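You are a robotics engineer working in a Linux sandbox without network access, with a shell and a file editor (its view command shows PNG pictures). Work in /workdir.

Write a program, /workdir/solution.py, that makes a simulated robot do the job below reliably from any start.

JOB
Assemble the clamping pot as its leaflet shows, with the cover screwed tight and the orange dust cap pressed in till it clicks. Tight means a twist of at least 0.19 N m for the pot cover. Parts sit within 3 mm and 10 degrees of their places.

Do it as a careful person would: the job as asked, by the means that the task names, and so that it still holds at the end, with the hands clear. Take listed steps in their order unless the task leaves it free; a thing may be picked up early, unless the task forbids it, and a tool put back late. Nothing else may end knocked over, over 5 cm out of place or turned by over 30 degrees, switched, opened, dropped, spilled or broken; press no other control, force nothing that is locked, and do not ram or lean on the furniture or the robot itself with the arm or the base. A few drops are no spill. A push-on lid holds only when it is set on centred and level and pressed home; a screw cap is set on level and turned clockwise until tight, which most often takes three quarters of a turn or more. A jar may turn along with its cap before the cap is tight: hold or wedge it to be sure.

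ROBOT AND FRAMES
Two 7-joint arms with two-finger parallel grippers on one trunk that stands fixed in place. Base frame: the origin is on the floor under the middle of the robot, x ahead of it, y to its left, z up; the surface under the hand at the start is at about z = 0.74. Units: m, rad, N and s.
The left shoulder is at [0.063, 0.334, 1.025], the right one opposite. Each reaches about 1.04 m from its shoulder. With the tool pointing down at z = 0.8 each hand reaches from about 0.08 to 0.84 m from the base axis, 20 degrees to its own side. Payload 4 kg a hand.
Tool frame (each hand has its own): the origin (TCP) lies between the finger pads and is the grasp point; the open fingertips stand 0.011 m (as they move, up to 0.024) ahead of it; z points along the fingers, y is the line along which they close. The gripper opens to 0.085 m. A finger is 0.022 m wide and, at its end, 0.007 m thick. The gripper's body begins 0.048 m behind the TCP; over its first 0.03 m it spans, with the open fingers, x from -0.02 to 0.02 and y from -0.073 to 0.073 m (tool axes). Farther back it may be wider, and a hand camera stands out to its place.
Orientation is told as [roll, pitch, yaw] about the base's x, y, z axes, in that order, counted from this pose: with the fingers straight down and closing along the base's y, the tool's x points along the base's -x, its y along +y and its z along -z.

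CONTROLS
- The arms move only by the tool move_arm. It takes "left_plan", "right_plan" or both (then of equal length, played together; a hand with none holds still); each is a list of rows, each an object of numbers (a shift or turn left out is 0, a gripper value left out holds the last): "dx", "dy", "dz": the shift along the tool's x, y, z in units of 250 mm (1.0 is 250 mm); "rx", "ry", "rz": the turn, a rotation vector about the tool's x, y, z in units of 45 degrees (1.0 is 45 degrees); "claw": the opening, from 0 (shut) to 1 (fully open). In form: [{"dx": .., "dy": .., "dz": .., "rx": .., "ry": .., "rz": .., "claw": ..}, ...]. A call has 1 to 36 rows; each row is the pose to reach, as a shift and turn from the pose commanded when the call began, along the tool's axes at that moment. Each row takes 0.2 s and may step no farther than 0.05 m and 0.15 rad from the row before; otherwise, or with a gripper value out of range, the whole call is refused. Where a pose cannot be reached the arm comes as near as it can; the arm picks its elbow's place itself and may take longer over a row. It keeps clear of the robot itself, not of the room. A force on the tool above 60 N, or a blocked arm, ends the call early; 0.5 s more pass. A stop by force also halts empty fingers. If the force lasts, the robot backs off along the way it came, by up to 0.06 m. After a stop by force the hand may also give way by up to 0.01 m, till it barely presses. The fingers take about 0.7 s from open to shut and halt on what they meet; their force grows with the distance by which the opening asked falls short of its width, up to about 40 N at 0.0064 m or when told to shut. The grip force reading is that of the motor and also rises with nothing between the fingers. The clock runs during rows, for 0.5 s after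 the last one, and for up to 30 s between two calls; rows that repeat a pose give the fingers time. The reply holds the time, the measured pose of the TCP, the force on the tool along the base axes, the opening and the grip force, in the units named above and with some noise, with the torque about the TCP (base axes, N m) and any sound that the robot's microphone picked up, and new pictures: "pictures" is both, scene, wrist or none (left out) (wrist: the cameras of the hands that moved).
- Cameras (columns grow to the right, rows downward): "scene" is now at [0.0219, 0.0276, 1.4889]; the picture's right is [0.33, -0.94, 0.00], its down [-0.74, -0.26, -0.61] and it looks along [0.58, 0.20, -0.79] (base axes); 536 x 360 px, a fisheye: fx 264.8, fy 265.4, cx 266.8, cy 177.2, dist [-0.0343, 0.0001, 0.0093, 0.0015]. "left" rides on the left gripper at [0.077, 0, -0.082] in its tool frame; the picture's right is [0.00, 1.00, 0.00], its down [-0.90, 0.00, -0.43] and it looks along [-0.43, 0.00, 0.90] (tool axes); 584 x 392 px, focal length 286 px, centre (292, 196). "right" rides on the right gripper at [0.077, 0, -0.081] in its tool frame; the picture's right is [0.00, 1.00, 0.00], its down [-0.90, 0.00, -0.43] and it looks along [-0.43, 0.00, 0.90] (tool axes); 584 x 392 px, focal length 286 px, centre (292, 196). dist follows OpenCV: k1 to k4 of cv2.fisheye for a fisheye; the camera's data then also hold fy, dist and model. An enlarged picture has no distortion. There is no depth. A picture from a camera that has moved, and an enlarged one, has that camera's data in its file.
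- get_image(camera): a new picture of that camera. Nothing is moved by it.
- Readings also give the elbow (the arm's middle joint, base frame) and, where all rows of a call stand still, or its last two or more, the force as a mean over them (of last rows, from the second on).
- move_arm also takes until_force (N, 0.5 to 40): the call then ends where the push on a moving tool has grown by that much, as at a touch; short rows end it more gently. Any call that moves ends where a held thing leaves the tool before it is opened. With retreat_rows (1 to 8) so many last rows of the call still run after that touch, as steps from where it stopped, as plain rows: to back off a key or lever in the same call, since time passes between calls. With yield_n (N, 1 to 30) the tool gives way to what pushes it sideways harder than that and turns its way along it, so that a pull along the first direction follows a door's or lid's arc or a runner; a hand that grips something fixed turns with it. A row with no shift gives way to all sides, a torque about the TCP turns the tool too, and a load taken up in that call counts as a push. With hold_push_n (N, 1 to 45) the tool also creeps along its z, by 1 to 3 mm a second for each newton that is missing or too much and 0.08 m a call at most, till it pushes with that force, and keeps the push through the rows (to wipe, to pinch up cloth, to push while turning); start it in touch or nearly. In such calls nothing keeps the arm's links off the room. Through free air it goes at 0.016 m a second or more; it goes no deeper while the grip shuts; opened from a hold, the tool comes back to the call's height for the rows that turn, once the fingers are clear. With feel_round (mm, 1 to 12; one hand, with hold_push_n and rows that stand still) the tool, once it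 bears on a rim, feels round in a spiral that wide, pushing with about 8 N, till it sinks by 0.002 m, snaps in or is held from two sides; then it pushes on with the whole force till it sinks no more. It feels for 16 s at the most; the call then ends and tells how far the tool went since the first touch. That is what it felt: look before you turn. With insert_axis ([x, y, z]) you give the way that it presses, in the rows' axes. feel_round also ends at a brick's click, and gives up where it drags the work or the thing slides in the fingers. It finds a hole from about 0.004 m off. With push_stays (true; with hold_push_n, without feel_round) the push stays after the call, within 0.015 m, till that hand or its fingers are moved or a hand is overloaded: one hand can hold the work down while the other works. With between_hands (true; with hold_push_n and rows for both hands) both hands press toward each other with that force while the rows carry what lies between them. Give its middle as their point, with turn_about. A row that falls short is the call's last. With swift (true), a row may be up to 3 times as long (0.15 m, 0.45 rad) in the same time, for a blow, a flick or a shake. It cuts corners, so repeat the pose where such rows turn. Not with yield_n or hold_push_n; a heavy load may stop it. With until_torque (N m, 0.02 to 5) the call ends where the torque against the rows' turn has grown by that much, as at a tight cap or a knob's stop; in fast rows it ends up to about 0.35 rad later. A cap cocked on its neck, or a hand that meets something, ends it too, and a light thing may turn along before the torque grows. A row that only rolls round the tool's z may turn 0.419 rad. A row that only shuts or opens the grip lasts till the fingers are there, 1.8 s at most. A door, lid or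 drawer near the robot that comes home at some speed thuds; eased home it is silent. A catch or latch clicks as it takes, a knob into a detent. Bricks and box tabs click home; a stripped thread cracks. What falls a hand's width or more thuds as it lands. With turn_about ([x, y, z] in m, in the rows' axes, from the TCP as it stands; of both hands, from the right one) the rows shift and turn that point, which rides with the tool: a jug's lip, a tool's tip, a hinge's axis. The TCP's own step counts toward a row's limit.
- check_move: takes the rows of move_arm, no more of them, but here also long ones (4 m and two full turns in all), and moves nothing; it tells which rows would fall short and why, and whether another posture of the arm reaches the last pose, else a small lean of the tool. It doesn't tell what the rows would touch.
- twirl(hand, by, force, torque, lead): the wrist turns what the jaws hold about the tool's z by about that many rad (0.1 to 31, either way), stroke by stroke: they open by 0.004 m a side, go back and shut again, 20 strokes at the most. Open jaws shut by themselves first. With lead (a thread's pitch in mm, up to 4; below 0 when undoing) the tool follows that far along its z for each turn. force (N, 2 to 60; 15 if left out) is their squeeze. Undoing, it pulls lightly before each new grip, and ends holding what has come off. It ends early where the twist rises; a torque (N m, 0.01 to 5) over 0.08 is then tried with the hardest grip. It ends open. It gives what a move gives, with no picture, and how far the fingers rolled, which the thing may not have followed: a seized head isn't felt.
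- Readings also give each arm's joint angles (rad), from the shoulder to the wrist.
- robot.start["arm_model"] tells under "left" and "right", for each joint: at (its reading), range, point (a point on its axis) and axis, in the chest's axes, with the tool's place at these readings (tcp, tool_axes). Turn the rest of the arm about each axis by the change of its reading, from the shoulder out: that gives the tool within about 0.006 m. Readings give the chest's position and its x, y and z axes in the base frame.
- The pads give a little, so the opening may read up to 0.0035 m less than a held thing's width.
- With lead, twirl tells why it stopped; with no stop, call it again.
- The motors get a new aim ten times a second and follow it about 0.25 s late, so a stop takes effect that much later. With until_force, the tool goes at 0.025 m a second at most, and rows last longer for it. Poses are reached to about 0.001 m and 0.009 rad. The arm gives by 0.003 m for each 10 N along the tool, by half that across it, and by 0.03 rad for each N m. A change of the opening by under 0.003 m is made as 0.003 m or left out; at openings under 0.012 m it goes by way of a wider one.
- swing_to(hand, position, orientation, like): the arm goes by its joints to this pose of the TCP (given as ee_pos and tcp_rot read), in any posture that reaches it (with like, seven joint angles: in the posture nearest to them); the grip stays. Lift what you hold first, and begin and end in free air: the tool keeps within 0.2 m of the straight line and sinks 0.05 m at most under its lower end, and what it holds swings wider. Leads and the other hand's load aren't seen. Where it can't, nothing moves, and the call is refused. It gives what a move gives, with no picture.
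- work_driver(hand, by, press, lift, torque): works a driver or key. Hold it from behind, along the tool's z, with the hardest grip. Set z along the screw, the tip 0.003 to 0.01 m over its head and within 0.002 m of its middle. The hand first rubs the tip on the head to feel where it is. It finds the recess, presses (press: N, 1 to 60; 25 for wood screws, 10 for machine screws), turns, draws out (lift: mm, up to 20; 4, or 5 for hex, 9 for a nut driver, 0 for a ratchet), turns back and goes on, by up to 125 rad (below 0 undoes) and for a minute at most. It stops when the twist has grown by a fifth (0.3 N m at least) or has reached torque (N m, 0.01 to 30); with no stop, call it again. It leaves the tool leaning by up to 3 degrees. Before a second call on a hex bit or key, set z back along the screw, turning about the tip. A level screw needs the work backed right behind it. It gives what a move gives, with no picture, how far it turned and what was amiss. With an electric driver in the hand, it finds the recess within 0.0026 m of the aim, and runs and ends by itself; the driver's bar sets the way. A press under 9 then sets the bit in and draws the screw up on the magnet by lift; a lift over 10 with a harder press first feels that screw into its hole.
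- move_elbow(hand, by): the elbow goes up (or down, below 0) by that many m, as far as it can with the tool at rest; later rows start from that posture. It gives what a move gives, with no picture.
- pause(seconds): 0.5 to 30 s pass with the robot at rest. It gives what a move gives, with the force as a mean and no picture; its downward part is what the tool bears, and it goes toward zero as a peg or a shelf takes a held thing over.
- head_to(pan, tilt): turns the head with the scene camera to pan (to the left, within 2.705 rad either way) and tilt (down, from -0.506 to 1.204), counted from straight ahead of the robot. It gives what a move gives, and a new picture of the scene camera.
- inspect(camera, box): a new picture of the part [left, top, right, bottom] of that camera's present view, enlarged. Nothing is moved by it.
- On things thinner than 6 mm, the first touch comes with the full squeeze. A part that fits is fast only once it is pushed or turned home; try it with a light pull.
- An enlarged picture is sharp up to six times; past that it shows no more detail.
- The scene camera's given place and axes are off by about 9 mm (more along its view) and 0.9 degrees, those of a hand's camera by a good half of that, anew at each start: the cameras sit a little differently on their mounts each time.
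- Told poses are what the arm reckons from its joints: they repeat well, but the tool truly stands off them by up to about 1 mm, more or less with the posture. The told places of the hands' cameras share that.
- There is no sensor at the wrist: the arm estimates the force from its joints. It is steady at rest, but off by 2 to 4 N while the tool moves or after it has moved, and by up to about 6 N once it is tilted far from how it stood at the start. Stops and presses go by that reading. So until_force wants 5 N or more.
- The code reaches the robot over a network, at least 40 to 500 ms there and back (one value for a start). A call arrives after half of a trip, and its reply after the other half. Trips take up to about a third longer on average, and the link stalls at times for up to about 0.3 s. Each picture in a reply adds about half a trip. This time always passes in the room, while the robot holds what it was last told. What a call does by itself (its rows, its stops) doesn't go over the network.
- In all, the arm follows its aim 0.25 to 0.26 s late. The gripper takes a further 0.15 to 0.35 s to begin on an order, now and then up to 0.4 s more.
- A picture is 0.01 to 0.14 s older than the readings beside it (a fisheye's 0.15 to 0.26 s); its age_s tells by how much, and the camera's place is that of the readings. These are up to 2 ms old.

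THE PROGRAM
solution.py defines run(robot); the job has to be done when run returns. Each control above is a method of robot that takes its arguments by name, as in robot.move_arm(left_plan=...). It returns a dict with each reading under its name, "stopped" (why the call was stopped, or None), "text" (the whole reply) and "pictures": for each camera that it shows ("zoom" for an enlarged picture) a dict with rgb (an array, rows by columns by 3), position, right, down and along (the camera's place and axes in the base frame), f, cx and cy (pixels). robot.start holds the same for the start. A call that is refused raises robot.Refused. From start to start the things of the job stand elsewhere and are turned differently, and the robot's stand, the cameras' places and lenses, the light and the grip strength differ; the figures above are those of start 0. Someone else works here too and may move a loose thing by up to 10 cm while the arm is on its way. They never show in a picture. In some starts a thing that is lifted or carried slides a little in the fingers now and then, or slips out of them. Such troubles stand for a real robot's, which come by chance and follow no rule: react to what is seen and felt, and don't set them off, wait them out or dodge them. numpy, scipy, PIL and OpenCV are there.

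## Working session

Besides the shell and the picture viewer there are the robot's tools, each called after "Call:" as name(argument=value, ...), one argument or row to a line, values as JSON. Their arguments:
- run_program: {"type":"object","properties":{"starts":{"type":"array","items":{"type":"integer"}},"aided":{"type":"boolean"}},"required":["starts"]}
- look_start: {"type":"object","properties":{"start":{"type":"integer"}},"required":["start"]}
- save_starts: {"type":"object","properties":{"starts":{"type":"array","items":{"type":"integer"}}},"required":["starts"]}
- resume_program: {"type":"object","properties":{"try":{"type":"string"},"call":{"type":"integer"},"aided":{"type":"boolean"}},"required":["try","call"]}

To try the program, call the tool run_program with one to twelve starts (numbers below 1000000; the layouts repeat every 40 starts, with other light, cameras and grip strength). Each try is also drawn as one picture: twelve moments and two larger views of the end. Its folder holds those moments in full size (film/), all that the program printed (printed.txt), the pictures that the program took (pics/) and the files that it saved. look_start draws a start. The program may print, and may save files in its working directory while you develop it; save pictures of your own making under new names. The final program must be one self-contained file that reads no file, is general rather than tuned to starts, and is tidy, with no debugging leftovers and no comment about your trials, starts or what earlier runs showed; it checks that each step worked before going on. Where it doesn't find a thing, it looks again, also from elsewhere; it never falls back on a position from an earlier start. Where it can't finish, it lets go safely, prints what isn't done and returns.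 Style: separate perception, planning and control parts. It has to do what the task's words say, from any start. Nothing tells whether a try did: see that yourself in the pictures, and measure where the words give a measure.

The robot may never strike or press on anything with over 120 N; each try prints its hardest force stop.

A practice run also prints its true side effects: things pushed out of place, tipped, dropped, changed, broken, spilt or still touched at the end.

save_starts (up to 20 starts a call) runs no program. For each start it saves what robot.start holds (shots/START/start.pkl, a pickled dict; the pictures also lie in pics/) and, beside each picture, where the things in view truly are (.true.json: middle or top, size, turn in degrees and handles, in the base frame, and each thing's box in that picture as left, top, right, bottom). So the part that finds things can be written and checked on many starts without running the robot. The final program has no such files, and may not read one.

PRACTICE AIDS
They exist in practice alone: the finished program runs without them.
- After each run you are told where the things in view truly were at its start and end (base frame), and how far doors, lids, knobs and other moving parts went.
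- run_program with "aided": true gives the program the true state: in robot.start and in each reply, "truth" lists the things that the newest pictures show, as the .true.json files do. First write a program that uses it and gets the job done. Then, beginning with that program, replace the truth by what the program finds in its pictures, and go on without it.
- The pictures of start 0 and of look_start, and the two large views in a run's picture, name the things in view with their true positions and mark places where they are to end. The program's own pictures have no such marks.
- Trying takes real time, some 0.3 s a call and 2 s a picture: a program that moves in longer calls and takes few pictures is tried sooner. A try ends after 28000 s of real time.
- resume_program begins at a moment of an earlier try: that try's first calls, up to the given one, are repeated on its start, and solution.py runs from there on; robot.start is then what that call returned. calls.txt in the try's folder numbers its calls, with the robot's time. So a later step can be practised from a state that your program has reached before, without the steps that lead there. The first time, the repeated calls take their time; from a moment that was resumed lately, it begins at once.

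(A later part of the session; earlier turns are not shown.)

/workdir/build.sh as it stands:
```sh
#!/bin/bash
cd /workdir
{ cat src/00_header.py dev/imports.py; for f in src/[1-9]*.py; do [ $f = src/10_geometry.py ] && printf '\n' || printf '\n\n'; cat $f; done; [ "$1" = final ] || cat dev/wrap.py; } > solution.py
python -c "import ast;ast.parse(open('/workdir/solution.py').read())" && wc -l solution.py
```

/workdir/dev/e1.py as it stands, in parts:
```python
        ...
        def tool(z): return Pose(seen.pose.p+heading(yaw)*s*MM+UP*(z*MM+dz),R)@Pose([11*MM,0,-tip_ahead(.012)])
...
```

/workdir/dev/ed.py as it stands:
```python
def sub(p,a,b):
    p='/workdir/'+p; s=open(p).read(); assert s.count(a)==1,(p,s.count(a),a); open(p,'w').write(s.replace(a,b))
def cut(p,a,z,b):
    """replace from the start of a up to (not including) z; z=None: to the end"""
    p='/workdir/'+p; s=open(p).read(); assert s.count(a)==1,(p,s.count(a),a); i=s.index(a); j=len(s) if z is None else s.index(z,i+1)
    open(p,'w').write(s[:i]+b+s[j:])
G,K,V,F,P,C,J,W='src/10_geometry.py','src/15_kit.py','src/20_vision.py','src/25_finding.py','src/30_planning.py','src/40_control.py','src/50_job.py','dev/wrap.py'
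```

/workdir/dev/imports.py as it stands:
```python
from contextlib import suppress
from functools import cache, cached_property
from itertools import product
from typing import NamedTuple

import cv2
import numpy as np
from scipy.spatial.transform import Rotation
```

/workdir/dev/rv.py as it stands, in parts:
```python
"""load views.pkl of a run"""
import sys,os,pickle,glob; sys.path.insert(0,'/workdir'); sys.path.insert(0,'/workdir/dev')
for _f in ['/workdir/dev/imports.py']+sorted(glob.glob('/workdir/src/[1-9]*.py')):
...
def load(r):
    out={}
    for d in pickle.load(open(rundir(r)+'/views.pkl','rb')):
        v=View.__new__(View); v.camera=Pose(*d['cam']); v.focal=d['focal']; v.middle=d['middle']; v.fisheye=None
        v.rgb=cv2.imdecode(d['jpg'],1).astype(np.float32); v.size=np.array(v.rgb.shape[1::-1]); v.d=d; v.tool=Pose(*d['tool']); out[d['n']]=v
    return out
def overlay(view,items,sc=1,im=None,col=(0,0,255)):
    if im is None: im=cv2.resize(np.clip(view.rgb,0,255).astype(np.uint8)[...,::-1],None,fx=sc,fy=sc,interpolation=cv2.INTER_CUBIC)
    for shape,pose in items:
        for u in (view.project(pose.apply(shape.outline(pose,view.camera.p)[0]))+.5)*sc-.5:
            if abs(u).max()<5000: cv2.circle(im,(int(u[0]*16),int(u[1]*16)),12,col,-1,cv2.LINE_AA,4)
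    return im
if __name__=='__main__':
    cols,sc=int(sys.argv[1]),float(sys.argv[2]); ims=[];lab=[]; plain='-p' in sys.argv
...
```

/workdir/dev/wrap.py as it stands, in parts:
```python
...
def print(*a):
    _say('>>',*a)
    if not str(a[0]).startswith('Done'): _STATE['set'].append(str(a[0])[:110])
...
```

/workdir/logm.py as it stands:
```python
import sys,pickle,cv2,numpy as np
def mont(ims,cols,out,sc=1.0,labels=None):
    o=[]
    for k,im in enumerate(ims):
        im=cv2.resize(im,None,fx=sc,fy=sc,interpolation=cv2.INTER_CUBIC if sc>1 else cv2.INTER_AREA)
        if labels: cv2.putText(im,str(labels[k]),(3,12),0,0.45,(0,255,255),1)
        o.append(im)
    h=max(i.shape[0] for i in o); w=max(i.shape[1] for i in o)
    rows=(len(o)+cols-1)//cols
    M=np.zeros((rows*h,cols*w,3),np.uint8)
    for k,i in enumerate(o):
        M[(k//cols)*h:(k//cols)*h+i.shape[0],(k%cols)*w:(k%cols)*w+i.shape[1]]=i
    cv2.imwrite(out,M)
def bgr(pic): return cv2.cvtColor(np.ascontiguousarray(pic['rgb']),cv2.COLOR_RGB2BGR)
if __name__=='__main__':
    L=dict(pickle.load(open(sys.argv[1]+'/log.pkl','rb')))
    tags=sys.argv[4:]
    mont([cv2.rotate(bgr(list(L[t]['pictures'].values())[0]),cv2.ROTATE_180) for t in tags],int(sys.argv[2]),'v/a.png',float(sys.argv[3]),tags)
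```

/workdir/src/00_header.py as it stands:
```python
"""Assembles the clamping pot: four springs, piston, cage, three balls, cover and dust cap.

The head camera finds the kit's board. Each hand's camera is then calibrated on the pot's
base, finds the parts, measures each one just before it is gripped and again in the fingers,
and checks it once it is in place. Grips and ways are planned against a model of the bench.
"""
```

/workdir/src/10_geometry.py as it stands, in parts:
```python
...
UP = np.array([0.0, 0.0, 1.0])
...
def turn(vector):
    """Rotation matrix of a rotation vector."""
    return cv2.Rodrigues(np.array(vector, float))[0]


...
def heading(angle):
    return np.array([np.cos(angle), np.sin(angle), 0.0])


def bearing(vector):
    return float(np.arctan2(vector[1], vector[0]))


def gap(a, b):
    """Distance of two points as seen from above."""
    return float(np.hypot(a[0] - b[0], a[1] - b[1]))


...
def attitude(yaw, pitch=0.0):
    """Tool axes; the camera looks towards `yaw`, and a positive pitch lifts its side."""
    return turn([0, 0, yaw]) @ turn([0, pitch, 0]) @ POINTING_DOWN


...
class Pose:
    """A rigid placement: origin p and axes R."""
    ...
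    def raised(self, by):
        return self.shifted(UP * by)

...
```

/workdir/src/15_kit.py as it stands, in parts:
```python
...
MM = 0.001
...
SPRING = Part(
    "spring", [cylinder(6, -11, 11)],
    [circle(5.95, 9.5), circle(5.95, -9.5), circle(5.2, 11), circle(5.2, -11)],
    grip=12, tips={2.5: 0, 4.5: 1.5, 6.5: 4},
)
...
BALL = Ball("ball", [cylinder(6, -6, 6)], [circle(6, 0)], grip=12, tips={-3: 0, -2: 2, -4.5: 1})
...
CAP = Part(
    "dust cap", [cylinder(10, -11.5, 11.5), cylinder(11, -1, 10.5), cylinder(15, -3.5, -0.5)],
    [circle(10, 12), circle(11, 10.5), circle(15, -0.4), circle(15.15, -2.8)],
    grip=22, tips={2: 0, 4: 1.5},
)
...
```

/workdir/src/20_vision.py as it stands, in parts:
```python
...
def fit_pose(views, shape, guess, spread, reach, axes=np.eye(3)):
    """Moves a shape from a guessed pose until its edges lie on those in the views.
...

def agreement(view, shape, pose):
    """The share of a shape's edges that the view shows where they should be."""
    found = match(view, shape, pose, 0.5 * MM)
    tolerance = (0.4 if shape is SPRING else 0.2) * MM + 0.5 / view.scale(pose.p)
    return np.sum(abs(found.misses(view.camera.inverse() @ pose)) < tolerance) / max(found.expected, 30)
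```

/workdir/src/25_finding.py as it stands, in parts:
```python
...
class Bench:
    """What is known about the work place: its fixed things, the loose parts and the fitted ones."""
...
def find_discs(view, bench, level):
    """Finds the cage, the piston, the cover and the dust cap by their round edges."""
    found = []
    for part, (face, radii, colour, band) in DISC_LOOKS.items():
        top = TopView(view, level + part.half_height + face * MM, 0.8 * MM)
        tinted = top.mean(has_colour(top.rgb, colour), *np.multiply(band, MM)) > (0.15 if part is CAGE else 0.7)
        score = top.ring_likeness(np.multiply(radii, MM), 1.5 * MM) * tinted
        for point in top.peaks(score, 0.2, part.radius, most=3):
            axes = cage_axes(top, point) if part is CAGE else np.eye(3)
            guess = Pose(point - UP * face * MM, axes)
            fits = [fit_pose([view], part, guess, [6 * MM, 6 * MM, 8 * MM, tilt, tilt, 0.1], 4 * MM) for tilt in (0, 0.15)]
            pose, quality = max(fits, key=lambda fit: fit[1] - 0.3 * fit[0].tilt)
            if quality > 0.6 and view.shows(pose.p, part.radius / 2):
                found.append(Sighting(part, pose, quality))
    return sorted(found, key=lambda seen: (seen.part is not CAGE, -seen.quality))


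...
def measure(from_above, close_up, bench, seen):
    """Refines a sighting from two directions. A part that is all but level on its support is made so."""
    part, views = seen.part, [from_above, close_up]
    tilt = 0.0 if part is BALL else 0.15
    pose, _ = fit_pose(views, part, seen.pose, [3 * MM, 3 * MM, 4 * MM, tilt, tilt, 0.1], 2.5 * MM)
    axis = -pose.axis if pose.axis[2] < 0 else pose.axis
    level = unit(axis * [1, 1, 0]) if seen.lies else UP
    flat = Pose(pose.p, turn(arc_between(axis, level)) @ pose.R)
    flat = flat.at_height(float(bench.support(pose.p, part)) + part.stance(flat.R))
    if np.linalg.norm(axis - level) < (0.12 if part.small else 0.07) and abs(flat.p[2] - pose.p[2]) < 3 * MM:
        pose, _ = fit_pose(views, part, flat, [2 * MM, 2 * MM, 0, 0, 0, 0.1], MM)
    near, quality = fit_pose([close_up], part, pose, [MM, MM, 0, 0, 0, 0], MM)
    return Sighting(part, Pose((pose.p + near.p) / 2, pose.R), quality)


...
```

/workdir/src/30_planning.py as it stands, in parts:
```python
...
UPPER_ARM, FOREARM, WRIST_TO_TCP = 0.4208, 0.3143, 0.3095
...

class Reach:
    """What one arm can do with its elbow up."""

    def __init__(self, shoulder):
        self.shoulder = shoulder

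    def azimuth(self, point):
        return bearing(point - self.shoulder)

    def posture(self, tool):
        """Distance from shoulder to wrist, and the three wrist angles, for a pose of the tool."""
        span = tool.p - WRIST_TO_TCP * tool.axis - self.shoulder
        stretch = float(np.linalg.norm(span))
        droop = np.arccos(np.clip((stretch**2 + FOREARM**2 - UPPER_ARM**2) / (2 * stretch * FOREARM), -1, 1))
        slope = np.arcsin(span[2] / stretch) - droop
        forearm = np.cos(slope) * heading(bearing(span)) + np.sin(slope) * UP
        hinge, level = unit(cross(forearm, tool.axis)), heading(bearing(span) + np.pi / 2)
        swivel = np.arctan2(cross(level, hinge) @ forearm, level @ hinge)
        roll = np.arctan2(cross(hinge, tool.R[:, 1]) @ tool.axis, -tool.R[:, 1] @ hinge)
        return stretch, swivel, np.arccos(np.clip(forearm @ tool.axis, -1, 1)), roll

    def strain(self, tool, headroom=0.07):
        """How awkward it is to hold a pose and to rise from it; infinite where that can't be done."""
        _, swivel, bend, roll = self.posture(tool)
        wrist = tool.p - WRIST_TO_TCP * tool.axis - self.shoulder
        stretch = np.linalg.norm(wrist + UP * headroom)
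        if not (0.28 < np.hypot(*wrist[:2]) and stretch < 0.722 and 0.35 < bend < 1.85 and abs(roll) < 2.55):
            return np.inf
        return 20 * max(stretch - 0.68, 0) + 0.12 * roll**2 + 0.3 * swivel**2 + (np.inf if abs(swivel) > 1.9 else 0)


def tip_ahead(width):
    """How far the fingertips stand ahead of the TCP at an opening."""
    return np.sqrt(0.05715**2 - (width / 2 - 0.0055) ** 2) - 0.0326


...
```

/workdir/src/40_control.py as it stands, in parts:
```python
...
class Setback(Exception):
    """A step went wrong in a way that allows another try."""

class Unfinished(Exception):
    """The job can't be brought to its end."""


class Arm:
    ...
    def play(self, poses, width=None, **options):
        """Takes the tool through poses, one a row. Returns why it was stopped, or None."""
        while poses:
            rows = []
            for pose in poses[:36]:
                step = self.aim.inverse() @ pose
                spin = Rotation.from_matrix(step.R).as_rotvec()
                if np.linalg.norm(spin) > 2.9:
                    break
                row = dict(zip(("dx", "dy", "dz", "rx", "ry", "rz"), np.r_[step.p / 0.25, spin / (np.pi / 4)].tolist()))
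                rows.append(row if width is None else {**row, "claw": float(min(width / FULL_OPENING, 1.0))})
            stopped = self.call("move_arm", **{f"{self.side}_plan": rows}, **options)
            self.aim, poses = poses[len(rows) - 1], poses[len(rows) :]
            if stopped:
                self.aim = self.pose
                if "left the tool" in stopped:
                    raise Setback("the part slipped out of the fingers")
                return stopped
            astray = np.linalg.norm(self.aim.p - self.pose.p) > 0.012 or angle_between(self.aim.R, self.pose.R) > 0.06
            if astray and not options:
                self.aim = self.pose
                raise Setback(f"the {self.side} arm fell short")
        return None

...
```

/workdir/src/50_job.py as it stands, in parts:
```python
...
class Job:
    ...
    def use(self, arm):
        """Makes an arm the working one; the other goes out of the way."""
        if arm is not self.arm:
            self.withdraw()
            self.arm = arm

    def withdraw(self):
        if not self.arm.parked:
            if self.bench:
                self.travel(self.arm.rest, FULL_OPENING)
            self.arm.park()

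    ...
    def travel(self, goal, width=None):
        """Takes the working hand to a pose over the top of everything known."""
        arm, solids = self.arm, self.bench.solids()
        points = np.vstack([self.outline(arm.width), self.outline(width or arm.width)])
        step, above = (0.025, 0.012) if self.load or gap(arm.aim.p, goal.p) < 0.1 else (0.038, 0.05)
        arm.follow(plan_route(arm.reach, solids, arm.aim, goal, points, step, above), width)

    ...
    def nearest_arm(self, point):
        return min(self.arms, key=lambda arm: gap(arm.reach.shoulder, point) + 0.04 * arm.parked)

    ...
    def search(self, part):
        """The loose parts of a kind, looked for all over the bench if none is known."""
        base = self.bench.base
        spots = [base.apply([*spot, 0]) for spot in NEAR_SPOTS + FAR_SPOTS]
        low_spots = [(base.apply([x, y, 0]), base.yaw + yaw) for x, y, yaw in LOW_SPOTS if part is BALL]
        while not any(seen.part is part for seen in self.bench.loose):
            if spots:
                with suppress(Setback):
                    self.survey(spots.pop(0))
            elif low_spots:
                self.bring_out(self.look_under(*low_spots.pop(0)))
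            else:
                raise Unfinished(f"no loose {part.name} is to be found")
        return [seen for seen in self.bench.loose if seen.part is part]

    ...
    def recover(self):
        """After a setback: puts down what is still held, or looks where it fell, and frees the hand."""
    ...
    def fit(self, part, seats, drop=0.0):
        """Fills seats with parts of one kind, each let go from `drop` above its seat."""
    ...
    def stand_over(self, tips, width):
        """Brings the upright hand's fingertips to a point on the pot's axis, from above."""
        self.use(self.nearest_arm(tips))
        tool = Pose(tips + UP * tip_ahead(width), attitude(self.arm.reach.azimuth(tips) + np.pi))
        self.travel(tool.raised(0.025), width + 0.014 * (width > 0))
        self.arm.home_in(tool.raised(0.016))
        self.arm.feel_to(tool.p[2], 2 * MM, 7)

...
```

Call:
run_program(
  starts=[0,1,2,3],
  aided=true,
)

```text
start 0: the program ran to its end; ended at 52 s after 352 calls; force stops 0; side effects: none; picture: runs/029_start0/film.png
truly, at the start (base frame, m): die spring middle [0.501, 0.261, 0.759], turned -99.0 degrees; die spring middle [0.666, 0.214, 0.759], turned -38.0 degrees; die spring middle [0.74, 0.195, 0.759], turned -88.0 degrees; die spring middle [0.723, 0.244, 0.759], turned -19.0 degrees; pot piston middle [0.58, 0.169, 0.756], turned 136.0 degrees; ball cage middle [0.736, 0.13, 0.753], turned 54.0 degrees; steel ball middle [0.672, 0.334, 0.754], turned -143.0 degrees; steel ball middle [0.792, 0.302, 0.746], turned 29.0 degrees; steel ball middle [0.547, 0.278, 0.754], turned 48.0 degrees; pot cover middle [0.633, -0.203, 0.783], turned -130.0 degrees; dust cap middle [0.518, -0.163, 0.759], turned 125.0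 degrees; pot kit board middle [0.62, 0.02, 0.75], turned -90.0 degrees; clamping pot base middle [0.65, 0.02, 0.772], turned -90.0 degrees; sliding jaw middle [0.71, 0.528, 0.751], turned 92.0 degrees; fixed jaw middle [0.71, 0.592, 0.751], turned 92.0 degrees
truly, at the end (base frame, m): die spring middle [0.501, 0.261, 0.759], turned -99.0 degrees; die spring middle [0.666, 0.214, 0.759], turned -38.0 degrees; pot piston middle [0.58, 0.169, 0.756], turned 136.0 degrees; ball cage middle [0.736, 0.13, 0.753], turned 54.0 degrees; steel ball middle [0.672, 0.334, 0.754], turned -143.0 degrees; steel ball middle [0.792, 0.302, 0.746], turned 29.0 degrees; steel ball middle [0.547, 0.278, 0.754], turned 48.0 degrees; pot cover middle [0.633, -0.203, 0.783], turned -130.0 degrees; dust cap middle [0.518, -0.163, 0.759], turned 125.0 degrees
clean

start 1: the program ran to its end; ended at 64 s after 352 calls; force stops 0; side effects: none; picture: runs/029_start1/film.png
truly, at the start (base frame, m): die spring middle [0.722, 0.129, 0.759], turned 50.0 degrees; die spring middle [0.639, 0.112, 0.759], turned 59.0 degrees; die spring middle [0.725, 0.076, 0.759], turned -101.0 degrees; die spring middle [0.642, 0.166, 0.751], turned 20.0 degrees; pot piston middle [0.742, 0.007, 0.756], turned 71.0 degrees; ball cage middle [0.597, -0.07, 0.753], turned 96.0 degrees; steel ball middle [0.654, -0.054, 0.754], turned 168.0 degrees; steel ball middle [0.521, -0.031, 0.754], turned -51.0 degrees; steel ball middle [0.73, -0.094, 0.754], turned 103.0 degrees; pot cover middle [0.481, -0.351, 0.783], turned 53.0 degrees; dust cap middle [0.597, -0.308, 0.761], turned 47.0 degrees; clamping pot base middle [0.65, -0.18, 0.772], turned -90.0 degrees; pot kit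 board middle [0.62, -0.18, 0.75], turned -90.0 degrees
truly, at the end (base frame, m): die spring middle [0.722, 0.129, 0.759], turned 50.0 degrees; die spring middle [0.639, 0.112, 0.759], turned 59.0 degrees; die spring middle [0.725, 0.076, 0.759], turned -101.0 degrees; die spring middle [0.642, 0.166, 0.751], turned 20.0 degrees; pot piston middle [0.742, 0.007, 0.756], turned 71.0 degrees; ball cage middle [0.597, -0.07, 0.753], turned 96.0 degrees; steel ball middle [0.654, -0.054, 0.754], turned 168.0 degrees; steel ball middle [0.521, -0.031, 0.754], turned -51.0 degrees; pot cover middle [0.481, -0.351, 0.783], turned 53.0 degrees; dust cap middle [0.597, -0.308, 0.761], turned 47.0 degrees
clean

start 2: the program ran to its end; ended at 44 s after 352 calls; force stops 0; side effects: none; picture: runs/029_start2/film.png
truly, at the start (base frame, m): die spring middle [0.554, 0.154, 0.759], turned -91.0 degrees; die spring middle [0.727, 0.029, 0.759], turned 148.0 degrees; die spring middle [0.618, 0.047, 0.759], turned 123.0 degrees; die spring middle [0.614, 0.169, 0.751], turned -81.0 degrees; pot piston middle [0.501, -0.047, 0.756], turned 159.0 degrees; ball cage middle [0.701, 0.177, 0.75], turned -90.0 degrees; steel ball middle [0.697, -0.082, 0.754], turned -31.0 degrees; steel ball middle [0.763, 0.063, 0.754], turned -84.0 degrees; steel ball middle [0.721, 0.102, 0.754], turned -31.0 degrees; pot cover middle [0.726, -0.438, 0.783], turned 161.0 degrees; dust cap middle [0.554, -0.282, 0.759], turned -17.0 degrees; clamping pot base middle [0.65, -0.18, 0.772], turned -90.0 degrees; pot kit board middle [0.62, -0.18, 0.75], turned -90.0 degrees; sliding jaw middle [0.71, 0.328, 0.751], turned 92.0 degrees; fixed jaw middle [0.71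, 0.392, 0.751], turned 92.0 degrees; clamping knob middle [0.797, 0.308, 0.758], turned -90.0 degrees
truly, at the end (base frame, m): die spring middle [0.554, 0.154, 0.759], turned -91.0 degrees; die spring middle [0.618, 0.047, 0.759], turned 123.0 degrees; die spring middle [0.614, 0.169, 0.751], turned -81.0 degrees; pot piston middle [0.501, -0.047, 0.756], turned 159.0 degrees; ball cage middle [0.701, 0.177, 0.75], turned -90.0 degrees; steel ball middle [0.697, -0.082, 0.754], turned -31.0 degrees; steel ball middle [0.721, 0.102, 0.754], turned -31.0 degrees; pot cover middle [0.726, -0.438, 0.783], turned 161.0 degrees; dust cap middle [0.554, -0.282, 0.759], turned -17.0 degrees
clean

start 3: the program ran to its end; ended at 73 s after 352 calls; force stops 0; side effects: none; picture: runs/029_start3/film.png
truly, at the start (base frame, m): die spring middle [0.615, 0.218, 0.751], turned -34.0 degrees; die spring middle [0.695, 0.074, 0.759], turned -116.0 degrees; die spring middle [0.558, -0.045, 0.759], turned 50.0 degrees; die spring middle [0.681, -0.052, 0.759], turned 170.0 degrees; pot piston middle [0.528, 0.145, 0.756], turned 103.0 degrees; ball cage middle [0.711, 0.208, 0.752], turned 109.0 degrees; steel ball middle [0.582, 0.181, 0.754], turned -174.0 degrees; steel ball middle [0.477, -0.024, 0.754], turned 120.0 degrees; steel ball middle [0.683, -0.018, 0.754], turned -61.0 degrees; pot cover middle [0.644, -0.407, 0.783], turned -11.0 degrees; dust cap middle [0.562, -0.381, 0.759], turned 123.0 degrees; clamping pot base middle [0.6, -0.13, 0.772], turned -90.0 degrees; pot kit board middle [0.57, -0.13, 0.75], turned -90.0 degrees; sliding jaw middle [0.66, 0.378, 0.751], turned 92.0 degrees; fixed jaw middle [0.66, 0.442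, 0.751], turned 92.0 degrees; clamping knob middle [0.747, 0.358, 0.758], turned -90.0 degrees
truly, at the end (base frame, m): die spring middle [0.615, 0.218, 0.751], turned -34.0 degrees; die spring middle [0.558, -0.045, 0.759], turned 50.0 degrees; die spring middle [0.681, -0.052, 0.759], turned 170.0 degrees; pot piston middle [0.528, 0.145, 0.756], turned 103.0 degrees; ball cage middle [0.711, 0.208, 0.752], turned 109.0 degrees; steel ball middle [0.582, 0.181, 0.754], turned -174.0 degrees; steel ball middle [0.477, -0.024, 0.754], turned 120.0 degrees; steel ball middle [0.683, -0.018, 0.754], turned -61.0 degrees; pot cover middle [0.644, -0.407, 0.783], turned -11.0 degrees; dust cap middle [0.562, -0.381, 0.759], turned 123.0 degrees; fixed jaw middle [0.66, 0.442, 0.751], turned 92.0 degrees
clean
```

```bash
cd /workdir && cat > dev/reach.py <<'EOF'
import sys; sys.path.insert(0,'/workdir/dev')
from rv import *
import re, collections
D=sum((pickle.load(open(f,'rb')) for f in glob.glob('/workdir/runs/029_start*/reach.pkl')),[])
RE={'left':Reach(np.array([.063,.3345,1.025])),'right':Reach(np.array([.062,-.335,1.025]))}
cnt=collections.Counter(); rows=[]
for side,p,R,n,t in D:
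    r=RE[side]; tool=Pose(p,R); ok=np.isfinite(r.strain(tool)); w=p-WRIST_TO_TCP*tool.axis-r.shoulder; s=1 if side=='right' else -1
    why=re.sub(r'[\d.]+ (m|rad)','',re.sub(r'rows? [\d, \-toand]+','',t))[22:110]
    cnt[(ok,why)]+=1
    st,sw,be,ro=r.posture(tool)
    rows.append((ok,t.startswith('every'),side,np.degrees(s*bearing(w)),np.hypot(*w[:2]),w[2],st,s*sw,be,s*ro,t,n))
if __name__=='__main__':
  for k,v in sorted(cnt.items(),key=lambda kv:(kv[0][0],-kv[1])): print(v,k)
  for r in sorted(rows,key=lambda r:r[3]):
    if r[0] and not r[1]: print(r[2][0],'az %.0f r %.2f z %.2f st %.3f sw %.2f be %.2f ro %.2f'%r[3:10],r[11],r[10][27:150])
EOF
python dev/reach.py | cut -c1-190 | head -120
```

```text
466 (np.False_, '')
36 (np.False_, 'hort: (: joint 4 at its end (1 is at the shoulder); short by  and ; no clear posture rea')
34 (np.False_, 'short: (: joint 4 at its end (1 is at the shoulder); short by  and ; no clear posture re')
11 (np.False_, 'short: (: joint 4 at its end (1 is at the shoulder); short by  and ; another posture of ')
9 (np.False_, 'hort: (: joint 4, 7 at its end (1 is at the shoulder); short by  and ; no clear posture ')
7 (np.False_, 'hort: (: joint 4 at its end (1 is at the shoulder); short by  and ; another posture of t')
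4 (np.False_, 'short: (: joint 4, 7 at its end (1 is at the shoulder); short by  and ; no clear posture')
3 (np.False_, 'hort: (: the arm would meet the other arm; short by  and ; no clear posture reaches the ')
2 (np.False_, 'short: (: joint 4, 6 at its end (1 is at the shoulder); short by  and ; no clear posture')
2 (np.False_, "hort: (: the arm would meet the robot's body; short by  and ; another posture of the arm")
2 (np.False_, 'hort: (: joint 6 at its end (1 is at the shoulder); short by  and ; another posture of t')
1 (np.False_, 'hort: (: joint 4, 6 at its end (1 is at the shoulder); short by  and ; no clear posture ')
1 (np.False_, 'hort: (: joint 4, 5 at its end (1 is at the shoulder); short by  and ; no clear posture ')
1 (np.False_, 'hort: (: joint 3, 7 at its end (1 is at the shoulder); short by  and ; another posture o')
1 (np.False_, 'hort: (: joint 2, 7 at its end (1 is at the shoulder); short by  and ; another posture o')
1 (np.False_, 'short: (: joint 5, 7 at its end (1 is at the shoulder); short by  and ; another posture ')
1 (np.False_, 'short: (: joint 6 at its end (1 is at the shoulder); short by  and ; no clear posture re')
1 (np.False_, 'short: (: the arm would meet the other arm; short by  and ; no clear posture reaches the')
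1 (np.False_, 'short: (: the arm would meet the other arm; short by  and ; another posture of the arm r')
1 (np.False_, 'short: (: joint 6 at its end (1 is at the shoulder); short by  and ; another posture of ')
795 (np.True_, '')
13 (np.True_, 'hort: (: the arm would meet the other arm; short by  and ; no clear posture reaches the ')
6 (np.True_, 'short: (: the arm would meet the other arm; short by  and ; no clear posture reaches the')
1 (np.True_, "short: (: the arm would meet the robot's body; short by  and ; no clear posture reaches ")
l az 82 r 0.68 z -0.04 st 0.684 sw -1.15 be 1.21 ro -1.95 25  row 23, 24, 25 (row 23: the arm would meet the other arm; short by 0.015 m and 0.017 rad; no clear posture reaches the las
l az 83 r 0.62 z -0.03 st 0.616 sw -0.90 be 1.51 ro -2.40 19  row 18, 19 (row 18: the arm would meet the other arm; short by 0.016 m and 0.017 rad; no clear posture reaches the last po
r az 83 r 0.61 z -0.04 st 0.613 sw -0.74 be 1.63 ro -2.54 18 : row 17, 18 (row 17: the arm would meet the other arm; short by 0.016 m and 0.017 rad; no clear posture reaches the last p
l az 83 r 0.66 z -0.08 st 0.661 sw -1.35 be 0.93 ro -2.03 26  row 24, 25, 26 (row 24: the arm would meet the other arm; short by 0.01 m and 0.017 rad; no clear posture reaches the last
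l az 83 r 0.69 z -0.09 st 0.693 sw -0.95 be 1.57 ro -2.19 22  row 20, 21, 22 (row 20: the arm would meet the other arm; short by 0.032 m and 0.035 rad; no clear posture reaches the las
l az 84 r 0.71 z -0.08 st 0.714 sw -0.89 be 1.76 ro -2.16 22  row 19, 20, 21, 22 (row 19: the arm would meet the other arm; short by 0.016 m and 0.017 rad; no clear posture reaches the
l az 85 r 0.59 z 0.03 st 0.586 sw -0.81 be 0.72 ro 1.49 19  row 19 (row 19: the arm would meet the other arm; short by 0.017 m and 0.0 rad; no clear posture reaches the last pose fro
l az 85 r 0.68 z -0.00 st 0.682 sw -1.29 be 0.55 ro -1.59 30  row 27, 28, 29, 30 (row 27: the arm would meet the other arm; short by 0.013 m and 0.017 rad; no clear posture reaches the
l az 85 r 0.58 z 0.01 st 0.577 sw -1.23 be 1.16 ro -2.25 22  row 22 (row 22: the arm would meet the other arm; short by 0.03 m and 0.0 rad; no clear posture reaches the last pose from
r az 86 r 0.59 z -0.01 st 0.593 sw -1.54 be 0.79 ro -2.15 26 : row 25, 26 (row 25: the arm would meet the other arm; short by 0.011 m and 0.017 rad; no clear posture reaches the last p
r az 86 r 0.62 z -0.04 st 0.623 sw -1.17 be 1.23 ro -2.23 23 : row 21, 22, 23 (row 21: the arm would meet the other arm; short by 0.005 m and 0.0 rad; no clear posture reaches the last
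l az 86 r 0.62 z -0.01 st 0.620 sw -1.51 be 0.74 ro -2.04 27  row 26, 27 (row 26: the arm would meet the other arm; short by 0.038 m and 0.07 rad; no clear posture reaches the last pos
l az 86 r 0.65 z -0.11 st 0.655 sw -1.05 be 1.37 ro -2.28 22  row 20, 21, 22 (row 20: the arm would meet the other arm; short by 0.034 m and 0.052 rad; no clear posture reaches the las
l az 89 r 0.62 z -0.06 st 0.623 sw -1.12 be 1.29 ro -2.29 22  row 20, 21, 22 (row 20: the arm would meet the other arm; short by 0.024 m and 0.035 rad; no clear posture reaches the las
r az 89 r 0.66 z -0.04 st 0.664 sw -0.79 be 1.72 ro -2.38 20 : row 18, 19, 20 (row 18: the arm would meet the other arm; short by 0.034 m and 0.052 rad; no clear posture reaches the la
r az 90 r 0.70 z -0.00 st 0.696 sw -0.88 be 1.78 ro -2.17 22 : row 19, 20, 21, 22 (row 19: the arm would meet the other arm; short by 0.01 m and 0.017 rad; no clear posture reaches the
l az 91 r 0.64 z -0.08 st 0.645 sw -1.47 be 0.82 ro -2.09 27  row 24, 25, 26, 27 (row 24: the arm would meet the other arm; short by 0.024 m and 0.035 rad; no clear posture reaches the
l az 91 r 0.59 z -0.01 st 0.590 sw -1.13 be 1.26 ro -2.30 22  row 21, 22 (row 21: the arm would meet the other arm; short by 0.022 m and 0.035 rad; no clear posture reaches the last po
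r az 92 r 0.69 z -0.05 st 0.690 sw -1.18 be 1.12 ro -1.89 27 : row 23, 24, 25, 26, 27 (row 23: the arm would meet the robot's body; short by 0.011 m and 0.017 rad; no clear posture rea
r az 95 r 0.59 z -0.01 st 0.592 sw -0.90 be 1.49 ro -2.44 20 : row 19, 20 (row 19: the arm would meet the other arm; short by 0.017 m and 0.017 rad; no clear posture reaches the last p
```

```bash
cd /workdir && for s in 20 21 22 23 28; do echo == $s; grep -B5 -A6 '   !' runs/028_start$s/log.txt | cut -c1-210; done
```

```text
== 20
 306.2 #173   home [-0.0, -0.7, 0.1] 0.005
 307.9 #174   feel False dz 0.2 dxy [-0.4, 0.4] F [-1.0, -0.0, 3.0]
 309.5 #175   fingers 0.0 -> 58.1
 311.0 #176   feel False dz -0.2 dxy [-0.3, 0.1] F [1.0, 1.0, -2.0]
 311.0 #177     move_arm stopped in row 9 (right hand): the held thing left the tool; the commanded pose is now the measured one [] 
 313.4 #177    ! the part slipped out of the fingers q [0.22, 0.79, -0.19, 1.4, 0.16, 0.96, -0.22] at [585.0, -152.0, 835.0]
 313.4 #177 >> Setback: the part slipped out of the fingers
 318.3 #180   see cag[-33.6,71.1,13.1]t14 q0.9 bal[86.7,103.6,6] q0.7 bal[-106.9,77.8,6] q0.6 bal[21.3,130.9,6] q0.4
 322.1 #182   see cag[-33.8,70.8,13.2]t15 q1.0
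 325.9 #184   measure cage [-33.6, 70.8, 12.7] t16 y9 d [0.1, 0.0, -0.5] q1.00 
 325.9 #184 MOVE cage right final merit -0.2 open 73 pick [-33.5, 75.3, 28.6] t16 y69 place [-0.0, 0.0, 68.0] t0 y61
 332.2 #189   home [0.0, -0.4, -0.1] 0.001
== 21
 123.2 #56   fingers 18.0 -> 18.0
 129.2 #59   see spr[15.8,16.2,24] q0.6
 129.2 #59   empty 3
 132.9 #61   see spr[-148.6,277.3,10.8] q1.0
 136.3 #63   measure spring [-148.7, 277.3, 11.0] t0 y-1 d [-0.0, 0.0, 0.2] q0.00 
 136.3 #63    ! the spring doesn't look as it did from above q [-0.16, 0.67, -0.52, 1.8, 0.45, 0.78, -0.42] at [500.0, 247.0, 826.0]
 136.3 #63 >> Setback: the spring doesn't look as it did from above
 141.5 #66   see 
 144.9 #68   see pis[-53.4,230.2,10.4] q0.9 spr[-106.8,188.3,11] q0.6
 144.9 #68    ! the spring is no longer where it was q [-0.31, 0.13, -0.64, 1.94, 0.2, 0.86, -0.43] at [445.0, 247.0, 999.0]
 144.9 #68 >> Setback: the spring is no longer where it was
 148.6 #70   see pis[-52.9,230.2,8.7] q1.0 spr[-107.3,189.3,10.8] q1.0
 152.0 #72   measure spring [-107.1, 189.3, 11.0] t0 y0 d [0.2, -0.0, 0.2] q1.00 
 152.0 #72 MOVE spring left final merit -0.3 open 22 pick [-107.1, 189.3, 38.0] t0 y-20 place [-15.0, 15.0, 51.0] t0 y-40
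 158.7 #77   home [-0.1, -0.0, 0.8] 0.005
 160.7 #78   feel False dz -0.2 dxy [0.3, -0.3] F [-2.0, -1.0, 0.0]
== 22
 312.6 #177   empty 0
 312.6 #177 >> Done: put the cage on the piston.
 323.4 #179 park left [-0.5, 0.14, 0.26, 1.78, -0.04, 1.23, 0.07]
 328.8 #181   see bal[20.4,188.1,6] q0.9 bal[33,245.5,18] q0.7
 340.3 #183   measure ball [20.3, 187.7, 6.0] t0 y2 d [-0.1, -0.4, -0.0] q0.69 
 340.3 #183    ! there is no way to take the ball q [0.98, 0.9, -0.02, 1.57, 1.3, 0.65, 1.07] at [560.0, 109.0, 815.0]
 340.3 #183 >> Setback: there is no way to take the ball
 382.8 #187 park right [-0.58, 0.14, 0.16, 1.77, -0.02, 1.23, 0.04]
 387.1 #189   see bal[20.7,188,6] q0.8 bal[34.2,245,18] q0.9
 390.5 #191   measure ball [34.1, 244.9, 18.0] t0 y0 d [-0.1, -0.1, -0.0] q0.83 
 390.5 #191 MOVE ball left final merit -1.1 open 22 pick [34.1, 244.9, 39.5] t0 y-20 place [19.9, 0.2, 82.5] t0 y-20
 398.9 #197   feel False dz -0.1 dxy [0.1, -0.1] F [-0.0, -1.0, -0.0]
== 23
 256.6 #114   fingers 18.0 -> 18.5
 263.1 #117   see spr[-14.7,-15.3,23.9] q1.0 spr[-14.7,14.5,24] q1.0 spr[15.8,15.8,24] q0.6
 263.1 #117   empty 1
 268.0 #119   see spr[-55.9,347.4,3.1] q0.7
 272.2 #121   measure spring [-55.9, 347.5, 3.0] t0 y1 d [-0.0, 0.0, -0.1] q0.00 
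 272.2 #121    ! the spring doesn't look as it did from above q [0.21, 0.63, -0.03, 1.81, 0.04, 0.55, -0.1] at [543.0, 218.0, 818.0]
 272.2 #121 >> Setback: the spring doesn't look as it did from above
 278.5 #124   see spr[-80.5,425.9,3.2] q1.0
 282.2 #126   see spr[-80.9,425.9,3.1] q0.8
 286.5 #128   measure spring [-80.6, 425.9, 3.0] t0 y-0 d [0.4, -0.0, -0.1] q1.00 
 286.5 #128 MOVE spring left final merit -1.8 open 22 pick [-81.2, 426.0, 30.2] t9 y-10 place [14.4, -14.6, 51.2] t9 y-40
 295.1 #133   home [0.1, -0.6, 0.5] 0.004
== 28
 688.5 #290   see 
 692.3 #292   see dus[-190.2,-143,8]t8 q0.7
 699.0 #294 park right [-0.53, 0.14, 0.22, 1.78, -0.03, 1.22, 0.05]
 704.6 #296   see dus[-190,-142.5,3.6] q0.6
 708.5 #298   measure dust cap [-190.7, -142.3, 3.5] t0 y-0 d [-0.8, 0.2, -0.1] q0.24 
 708.5 #298    ! the dust cap doesn't look as it did from above q [0.81, 0.81, -0.31, 1.46, 0.28, 0.92, -0.15] at [360.0, -122.0, 818.0]
 708.5 #298 >> Setback: the dust cap doesn't look as it did from above
 714.7 #301   see dus[-190.1,-142.9,3.6] q0.7
 718.6 #303   measure dust cap [-190.3, -142.8, 5.7] t5 y0 d [-0.2, 0.1, 2.1] q0.41 
 718.6 #303 MOVE dust cap left final merit -0.1 open 37 pick [-192.5, -142.8, 31.9] t5 y-60 place [-0.0, -0.0, 113.3] t0 y-50
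 727.1 #308   home [-0.5, -0.2, -0.6] 0.003
 729.4 #309   feel False dz -0.0 dxy [0.5, 0.3] F [-0.0, 0.0, 1.0]
```

```bash
cd /workdir && grep -A42 '391.*measure ball\|#191 MOVE' runs/028_start22/log.txt | grep -v "home\|feel\|fingers" | cut -c1-200; python dev/rv.py 3 1 28_28 292 296 298 301 303 28_22 183
```

```text
 390.5 #191 MOVE ball left final merit -1.1 open 22 pick [34.1, 244.9, 39.5] t0 y-20 place [19.9, 0.2, 82.5] t0 y-20
 405.4 #201   inhand d [-0.6, 0.5, 0.0] rot 0.0 q0.87  
 417.9 #209   see bal[20.2,0.7,56] q0.8
 417.9 #209   empty 2
 428.2 #211 park left [-0.52, 0.14, 0.23, 1.78, -0.04, 1.22, 0.06]
 433.6 #213   see bal[20.8,188.1,6] q0.9
 445.2 #215   measure ball [20.6, 187.8, 6.0] t0 y0 d [-0.2, -0.2, -0.0] q0.62 
 445.2 #215 MOVE ball right aside merit -11.2 open 22 pick [9.7, 187.8, 27.4] t43 y-180 place [-96.9, 188.4, 27.4] t43 y130
 464.3 #225   inhand d [-0.3, -0.2, 0.0] rot 0.0 q0.91  
 476.3 #231   see bal[-149.9,236.4,6] q0.8 bal[-90,179.3,6] q0.9
 479.5 #233   measure ball [-89.7, 179.3, 6.0] t0 y-1 d [0.2, 0.0, -0.0] q0.88 
 479.5 #233 MOVE ball right final merit -1.0 open 22 pick [-89.7, 179.3, 27.5] t0 y50 place [-10.4, 17.4, 82.5] t0 y50
 494.4 #243   inhand d [-0.3, -0.2, -0.0] rot 0.0 q0.95  
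 507.3 #251   see bal[-10.4,18,56] q0.7 bal[20.1,0.9,56] q0.8
 507.3 #251   empty 1
 510.5 #253   see bal[-149.3,236.9,6] q1.0
 513.5 #255   measure ball [-149.1, 236.8, 6.0] t0 y-1 d [0.2, -0.1, -0.0] q0.88 
 513.5 #255 MOVE ball right final merit -1.0 open 22 pick [-149.1, 236.8, 27.5] t0 y60 place [-10.1, -17.5, 82.5] t0 y50
 529.2 #265   inhand d [-0.9, -0.3, -0.0] rot 0.0 q0.91  
```

View /workdir/v/a.png

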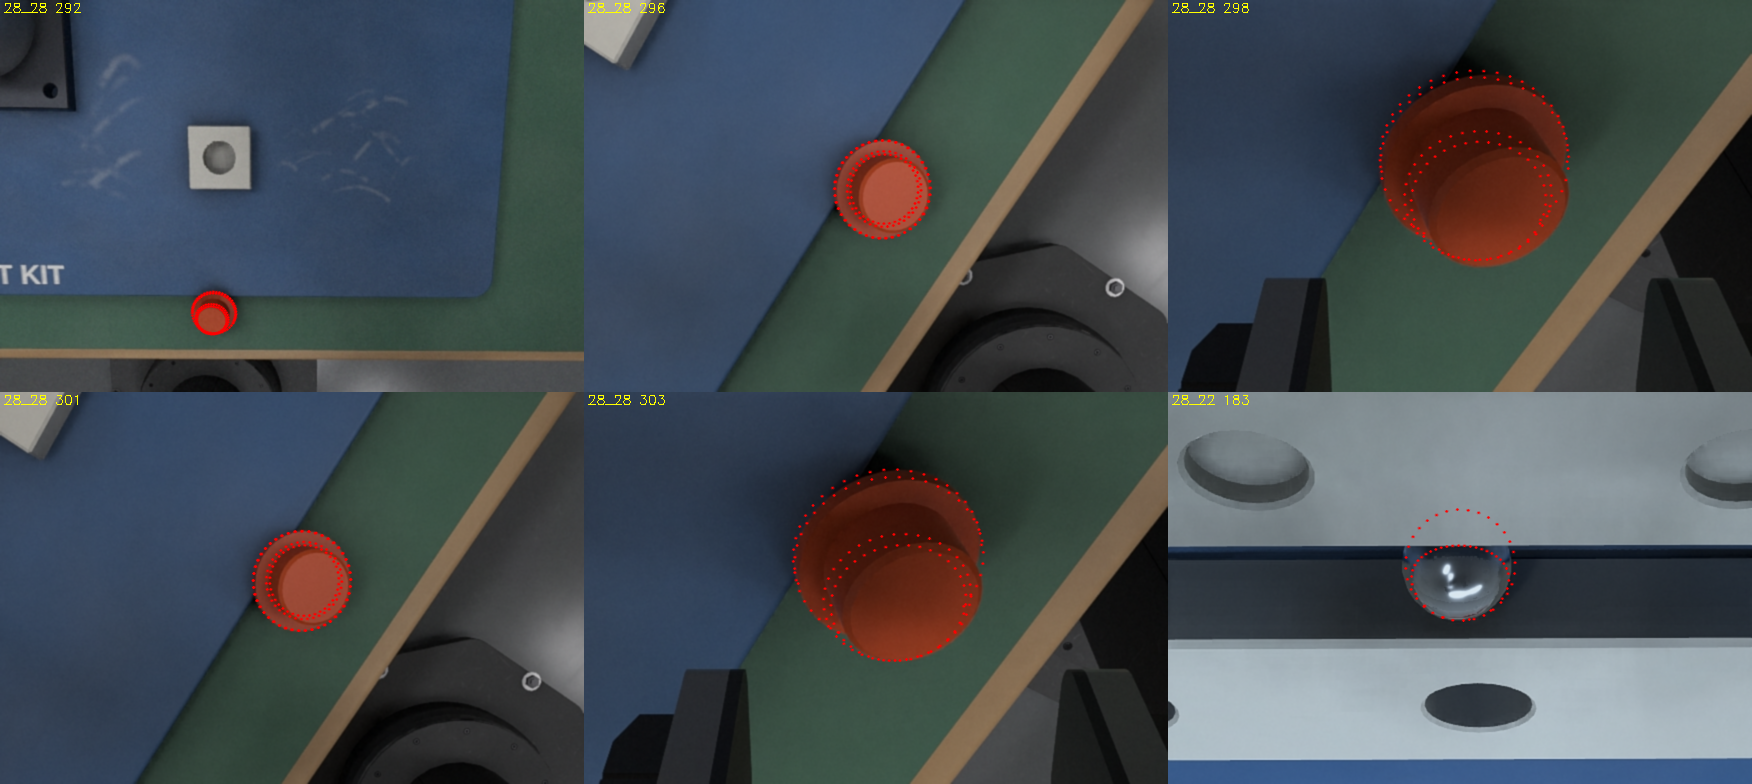

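```bash
cd /workdir && cat > /tmp/p1.py <<'EOF'
import sys; sys.path.insert(0,'/workdir/dev')
from ed import *
sub(V,'''def agreement(view, shape, pose):''','''def fit_leaning(views, part, guess, spread, reach):
    """Fits a disc that may lean on something. A level pose is preferred where it fits as well."""
    fits = [fit_pose(views, part, guess, [*spread, tilt, tilt, 0.1], reach) for tilt in (0, 0.15)]
    if 0.2 < max(quality for _, quality in fits) < 0.8:
        leaning = [Pose(guess.p, turn(0.3 * heading(k * np.pi / 3)) @ turn(UP * guess.yaw)) for k in range(6)]
        fits += [fit_pose(views, part, pose, [*spread, 0.15, 0.15, 0.1], reach) for pose in leaning]
    return max(fits, key=lambda fit: fit[1] - 0.3 * fit[0].tilt)


def agreement(view, shape, pose):''')
cut(F,'''            guess = Pose(point - UP * face * MM, axes)''','''            if quality > 0.6 and''','''            pose, quality = fit_leaning([view], part, Pose(point - UP * face * MM, axes), [6 * MM, 6 * MM, 8 * MM], 4 * MM)
''')
cut(F,'''    tilt = 0.0 if part is BALL else 0.15''','''    axis = -pose.axis if''','''    spread = [3 * MM, 3 * MM, 4 * MM]
    if part.small:
        tilt = 0.15 if part is SPRING else 0.0
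        pose, _ = fit_pose(views, part, seen.pose, [*spread, tilt, tilt, 0.1], 2.5 * MM)
    else:
        pose, _ = fit_leaning(views, part, seen.pose, spread, 2.5 * MM)
''')
cut(P,'''class Reach:''','''    def azimuth''','''class Reach:
    """What one arm can do with its elbow up. `barred` lists places to which its wrist didn't get."""

    def __init__(self, shoulder):
        self.shoulder, self.barred = shoulder, []

    def wrist(self, tool):
        """Where the wrist is, counted from the shoulder."""
        return tool.p - WRIST_TO_TCP * tool.axis - self.shoulder

''')
sub(P,'''span = tool.p - WRIST_TO_TCP * tool.axis - self.shoulder
        stretch = float''','''span = self.wrist(tool)
        stretch = float''')
cut(P,'''        wrist = tool.p - WRIST_TO_TCP * tool.axis - self.shoulder
        stretch = np''','''

def tip_ahead''','''        wrist = self.wrist(tool)
        stretch, across = np.linalg.norm(wrist + UP * headroom), -bearing(wrist) * np.sign(self.shoulder[1])
        placed_well = np.hypot(*wrist[:2]) > 0.28 and stretch < 0.722 and across < 1.3
        turned_well = 0.35 < bend < 1.85 and abs(roll) < 2.55 and abs(swivel) < 1.9
        if not (placed_well and turned_well) or any(np.linalg.norm(wrist - place) < 0.04 for place in self.barred):
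            return np.inf
        return 20 * max(stretch - 0.68, 0) + 4 * max(across - 1.1, 0) + 0.12 * roll**2 + 0.3 * swivel**2
''')
sub(C,'''class Unfinished''','''class Cramped(Setback):
    """An arm didn't get to a pose."""


class Unfinished''')
sub(C,'''                self.aim = self.pose
                raise Setback(f"the {self.side} arm fell short")''','''                self.reach.barred = self.reach.barred[-2:] + [self.reach.wrist(self.aim)]
                self.aim = self.pose
                raise Cramped(f"the {self.side} arm fell short")''')
sub(J,'''                with suppress(Setback):
                    self.recover()
        raise Unfinished(reason)''','''                with suppress(Setback):
                    self.recover()
                if isinstance(setback, Cramped) and not self.load:
                    with suppress(Setback):
                        self.withdraw()
        raise Unfinished(reason)''')
cut(J,'''        self.use(self.nearest_arm(tips))
''','''        self.travel(tool.raised(0.025)''','''        self.use(min(self.arms, key=lambda arm: max(gap(arm.reach.shoulder, tips), 0.68) + 0.005 * arm.parked))
        tool = Pose(tips + UP * tip_ahead(width), attitude(self.arm.reach.azimuth(tips) + np.pi))
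''')
EOF
python /tmp/p1.py && cat > /tmp/t1.py <<'EOF'
import sys,time; sys.path.insert(0,'/workdir/dev')
from rv import *
V=load('28_28'); B=Bench(Pose([.55,.02,.748]),[])
for a,b in ((296,298),(301,303)):
    t=time.time(); f=[s for s in find_discs(V[a],B,.740) if s.part is CAP]; print([(np.round(s.pose.p,4),np.degrees(s.pose.tilt),s.quality) for s in f],time.time()-t)
    m=measure(V[a],V[b],B,f[0]); print(m.pose.p,np.degrees(m.pose.tilt),m.quality)
ims=[overlay(V[301],[(CAP,f[0].pose)]),overlay(V[303],[(CAP,m.pose)])]
mont(ims,2,'/workdir/v/a.png',1.0,['',''])
EOF
python /tmp/t1.py; ls dev
```

```text
[(array([ 0.3588, -0.1221,  0.7532]), np.float64(16.966250376613658), np.float64(0.9463087248322147))] 0.2869861125946045
[ 0.35843869 -0.12238579  0.75359186] 14.862505519728513 0.625
[(array([ 0.3587, -0.1225,  0.7533]), np.float64(16.919971424573603), np.float64(0.9194630872483222))] 0.24524831771850586
[ 0.35864957 -0.12257729  0.75327053] 16.919971424816783 0.9323308270676691
arm0.py
base.py
cal.pkl
collect.py
data.py
e1.py
e2.py
ed.py
imports.py
inh.py
last.py
reach.py
rv.py
show.py
t_find.py
t_hand.py
t_plan.py
wrap.py
```

```bash
cd /workdir && ./build.sh
```

```text
1960 solution.py
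```

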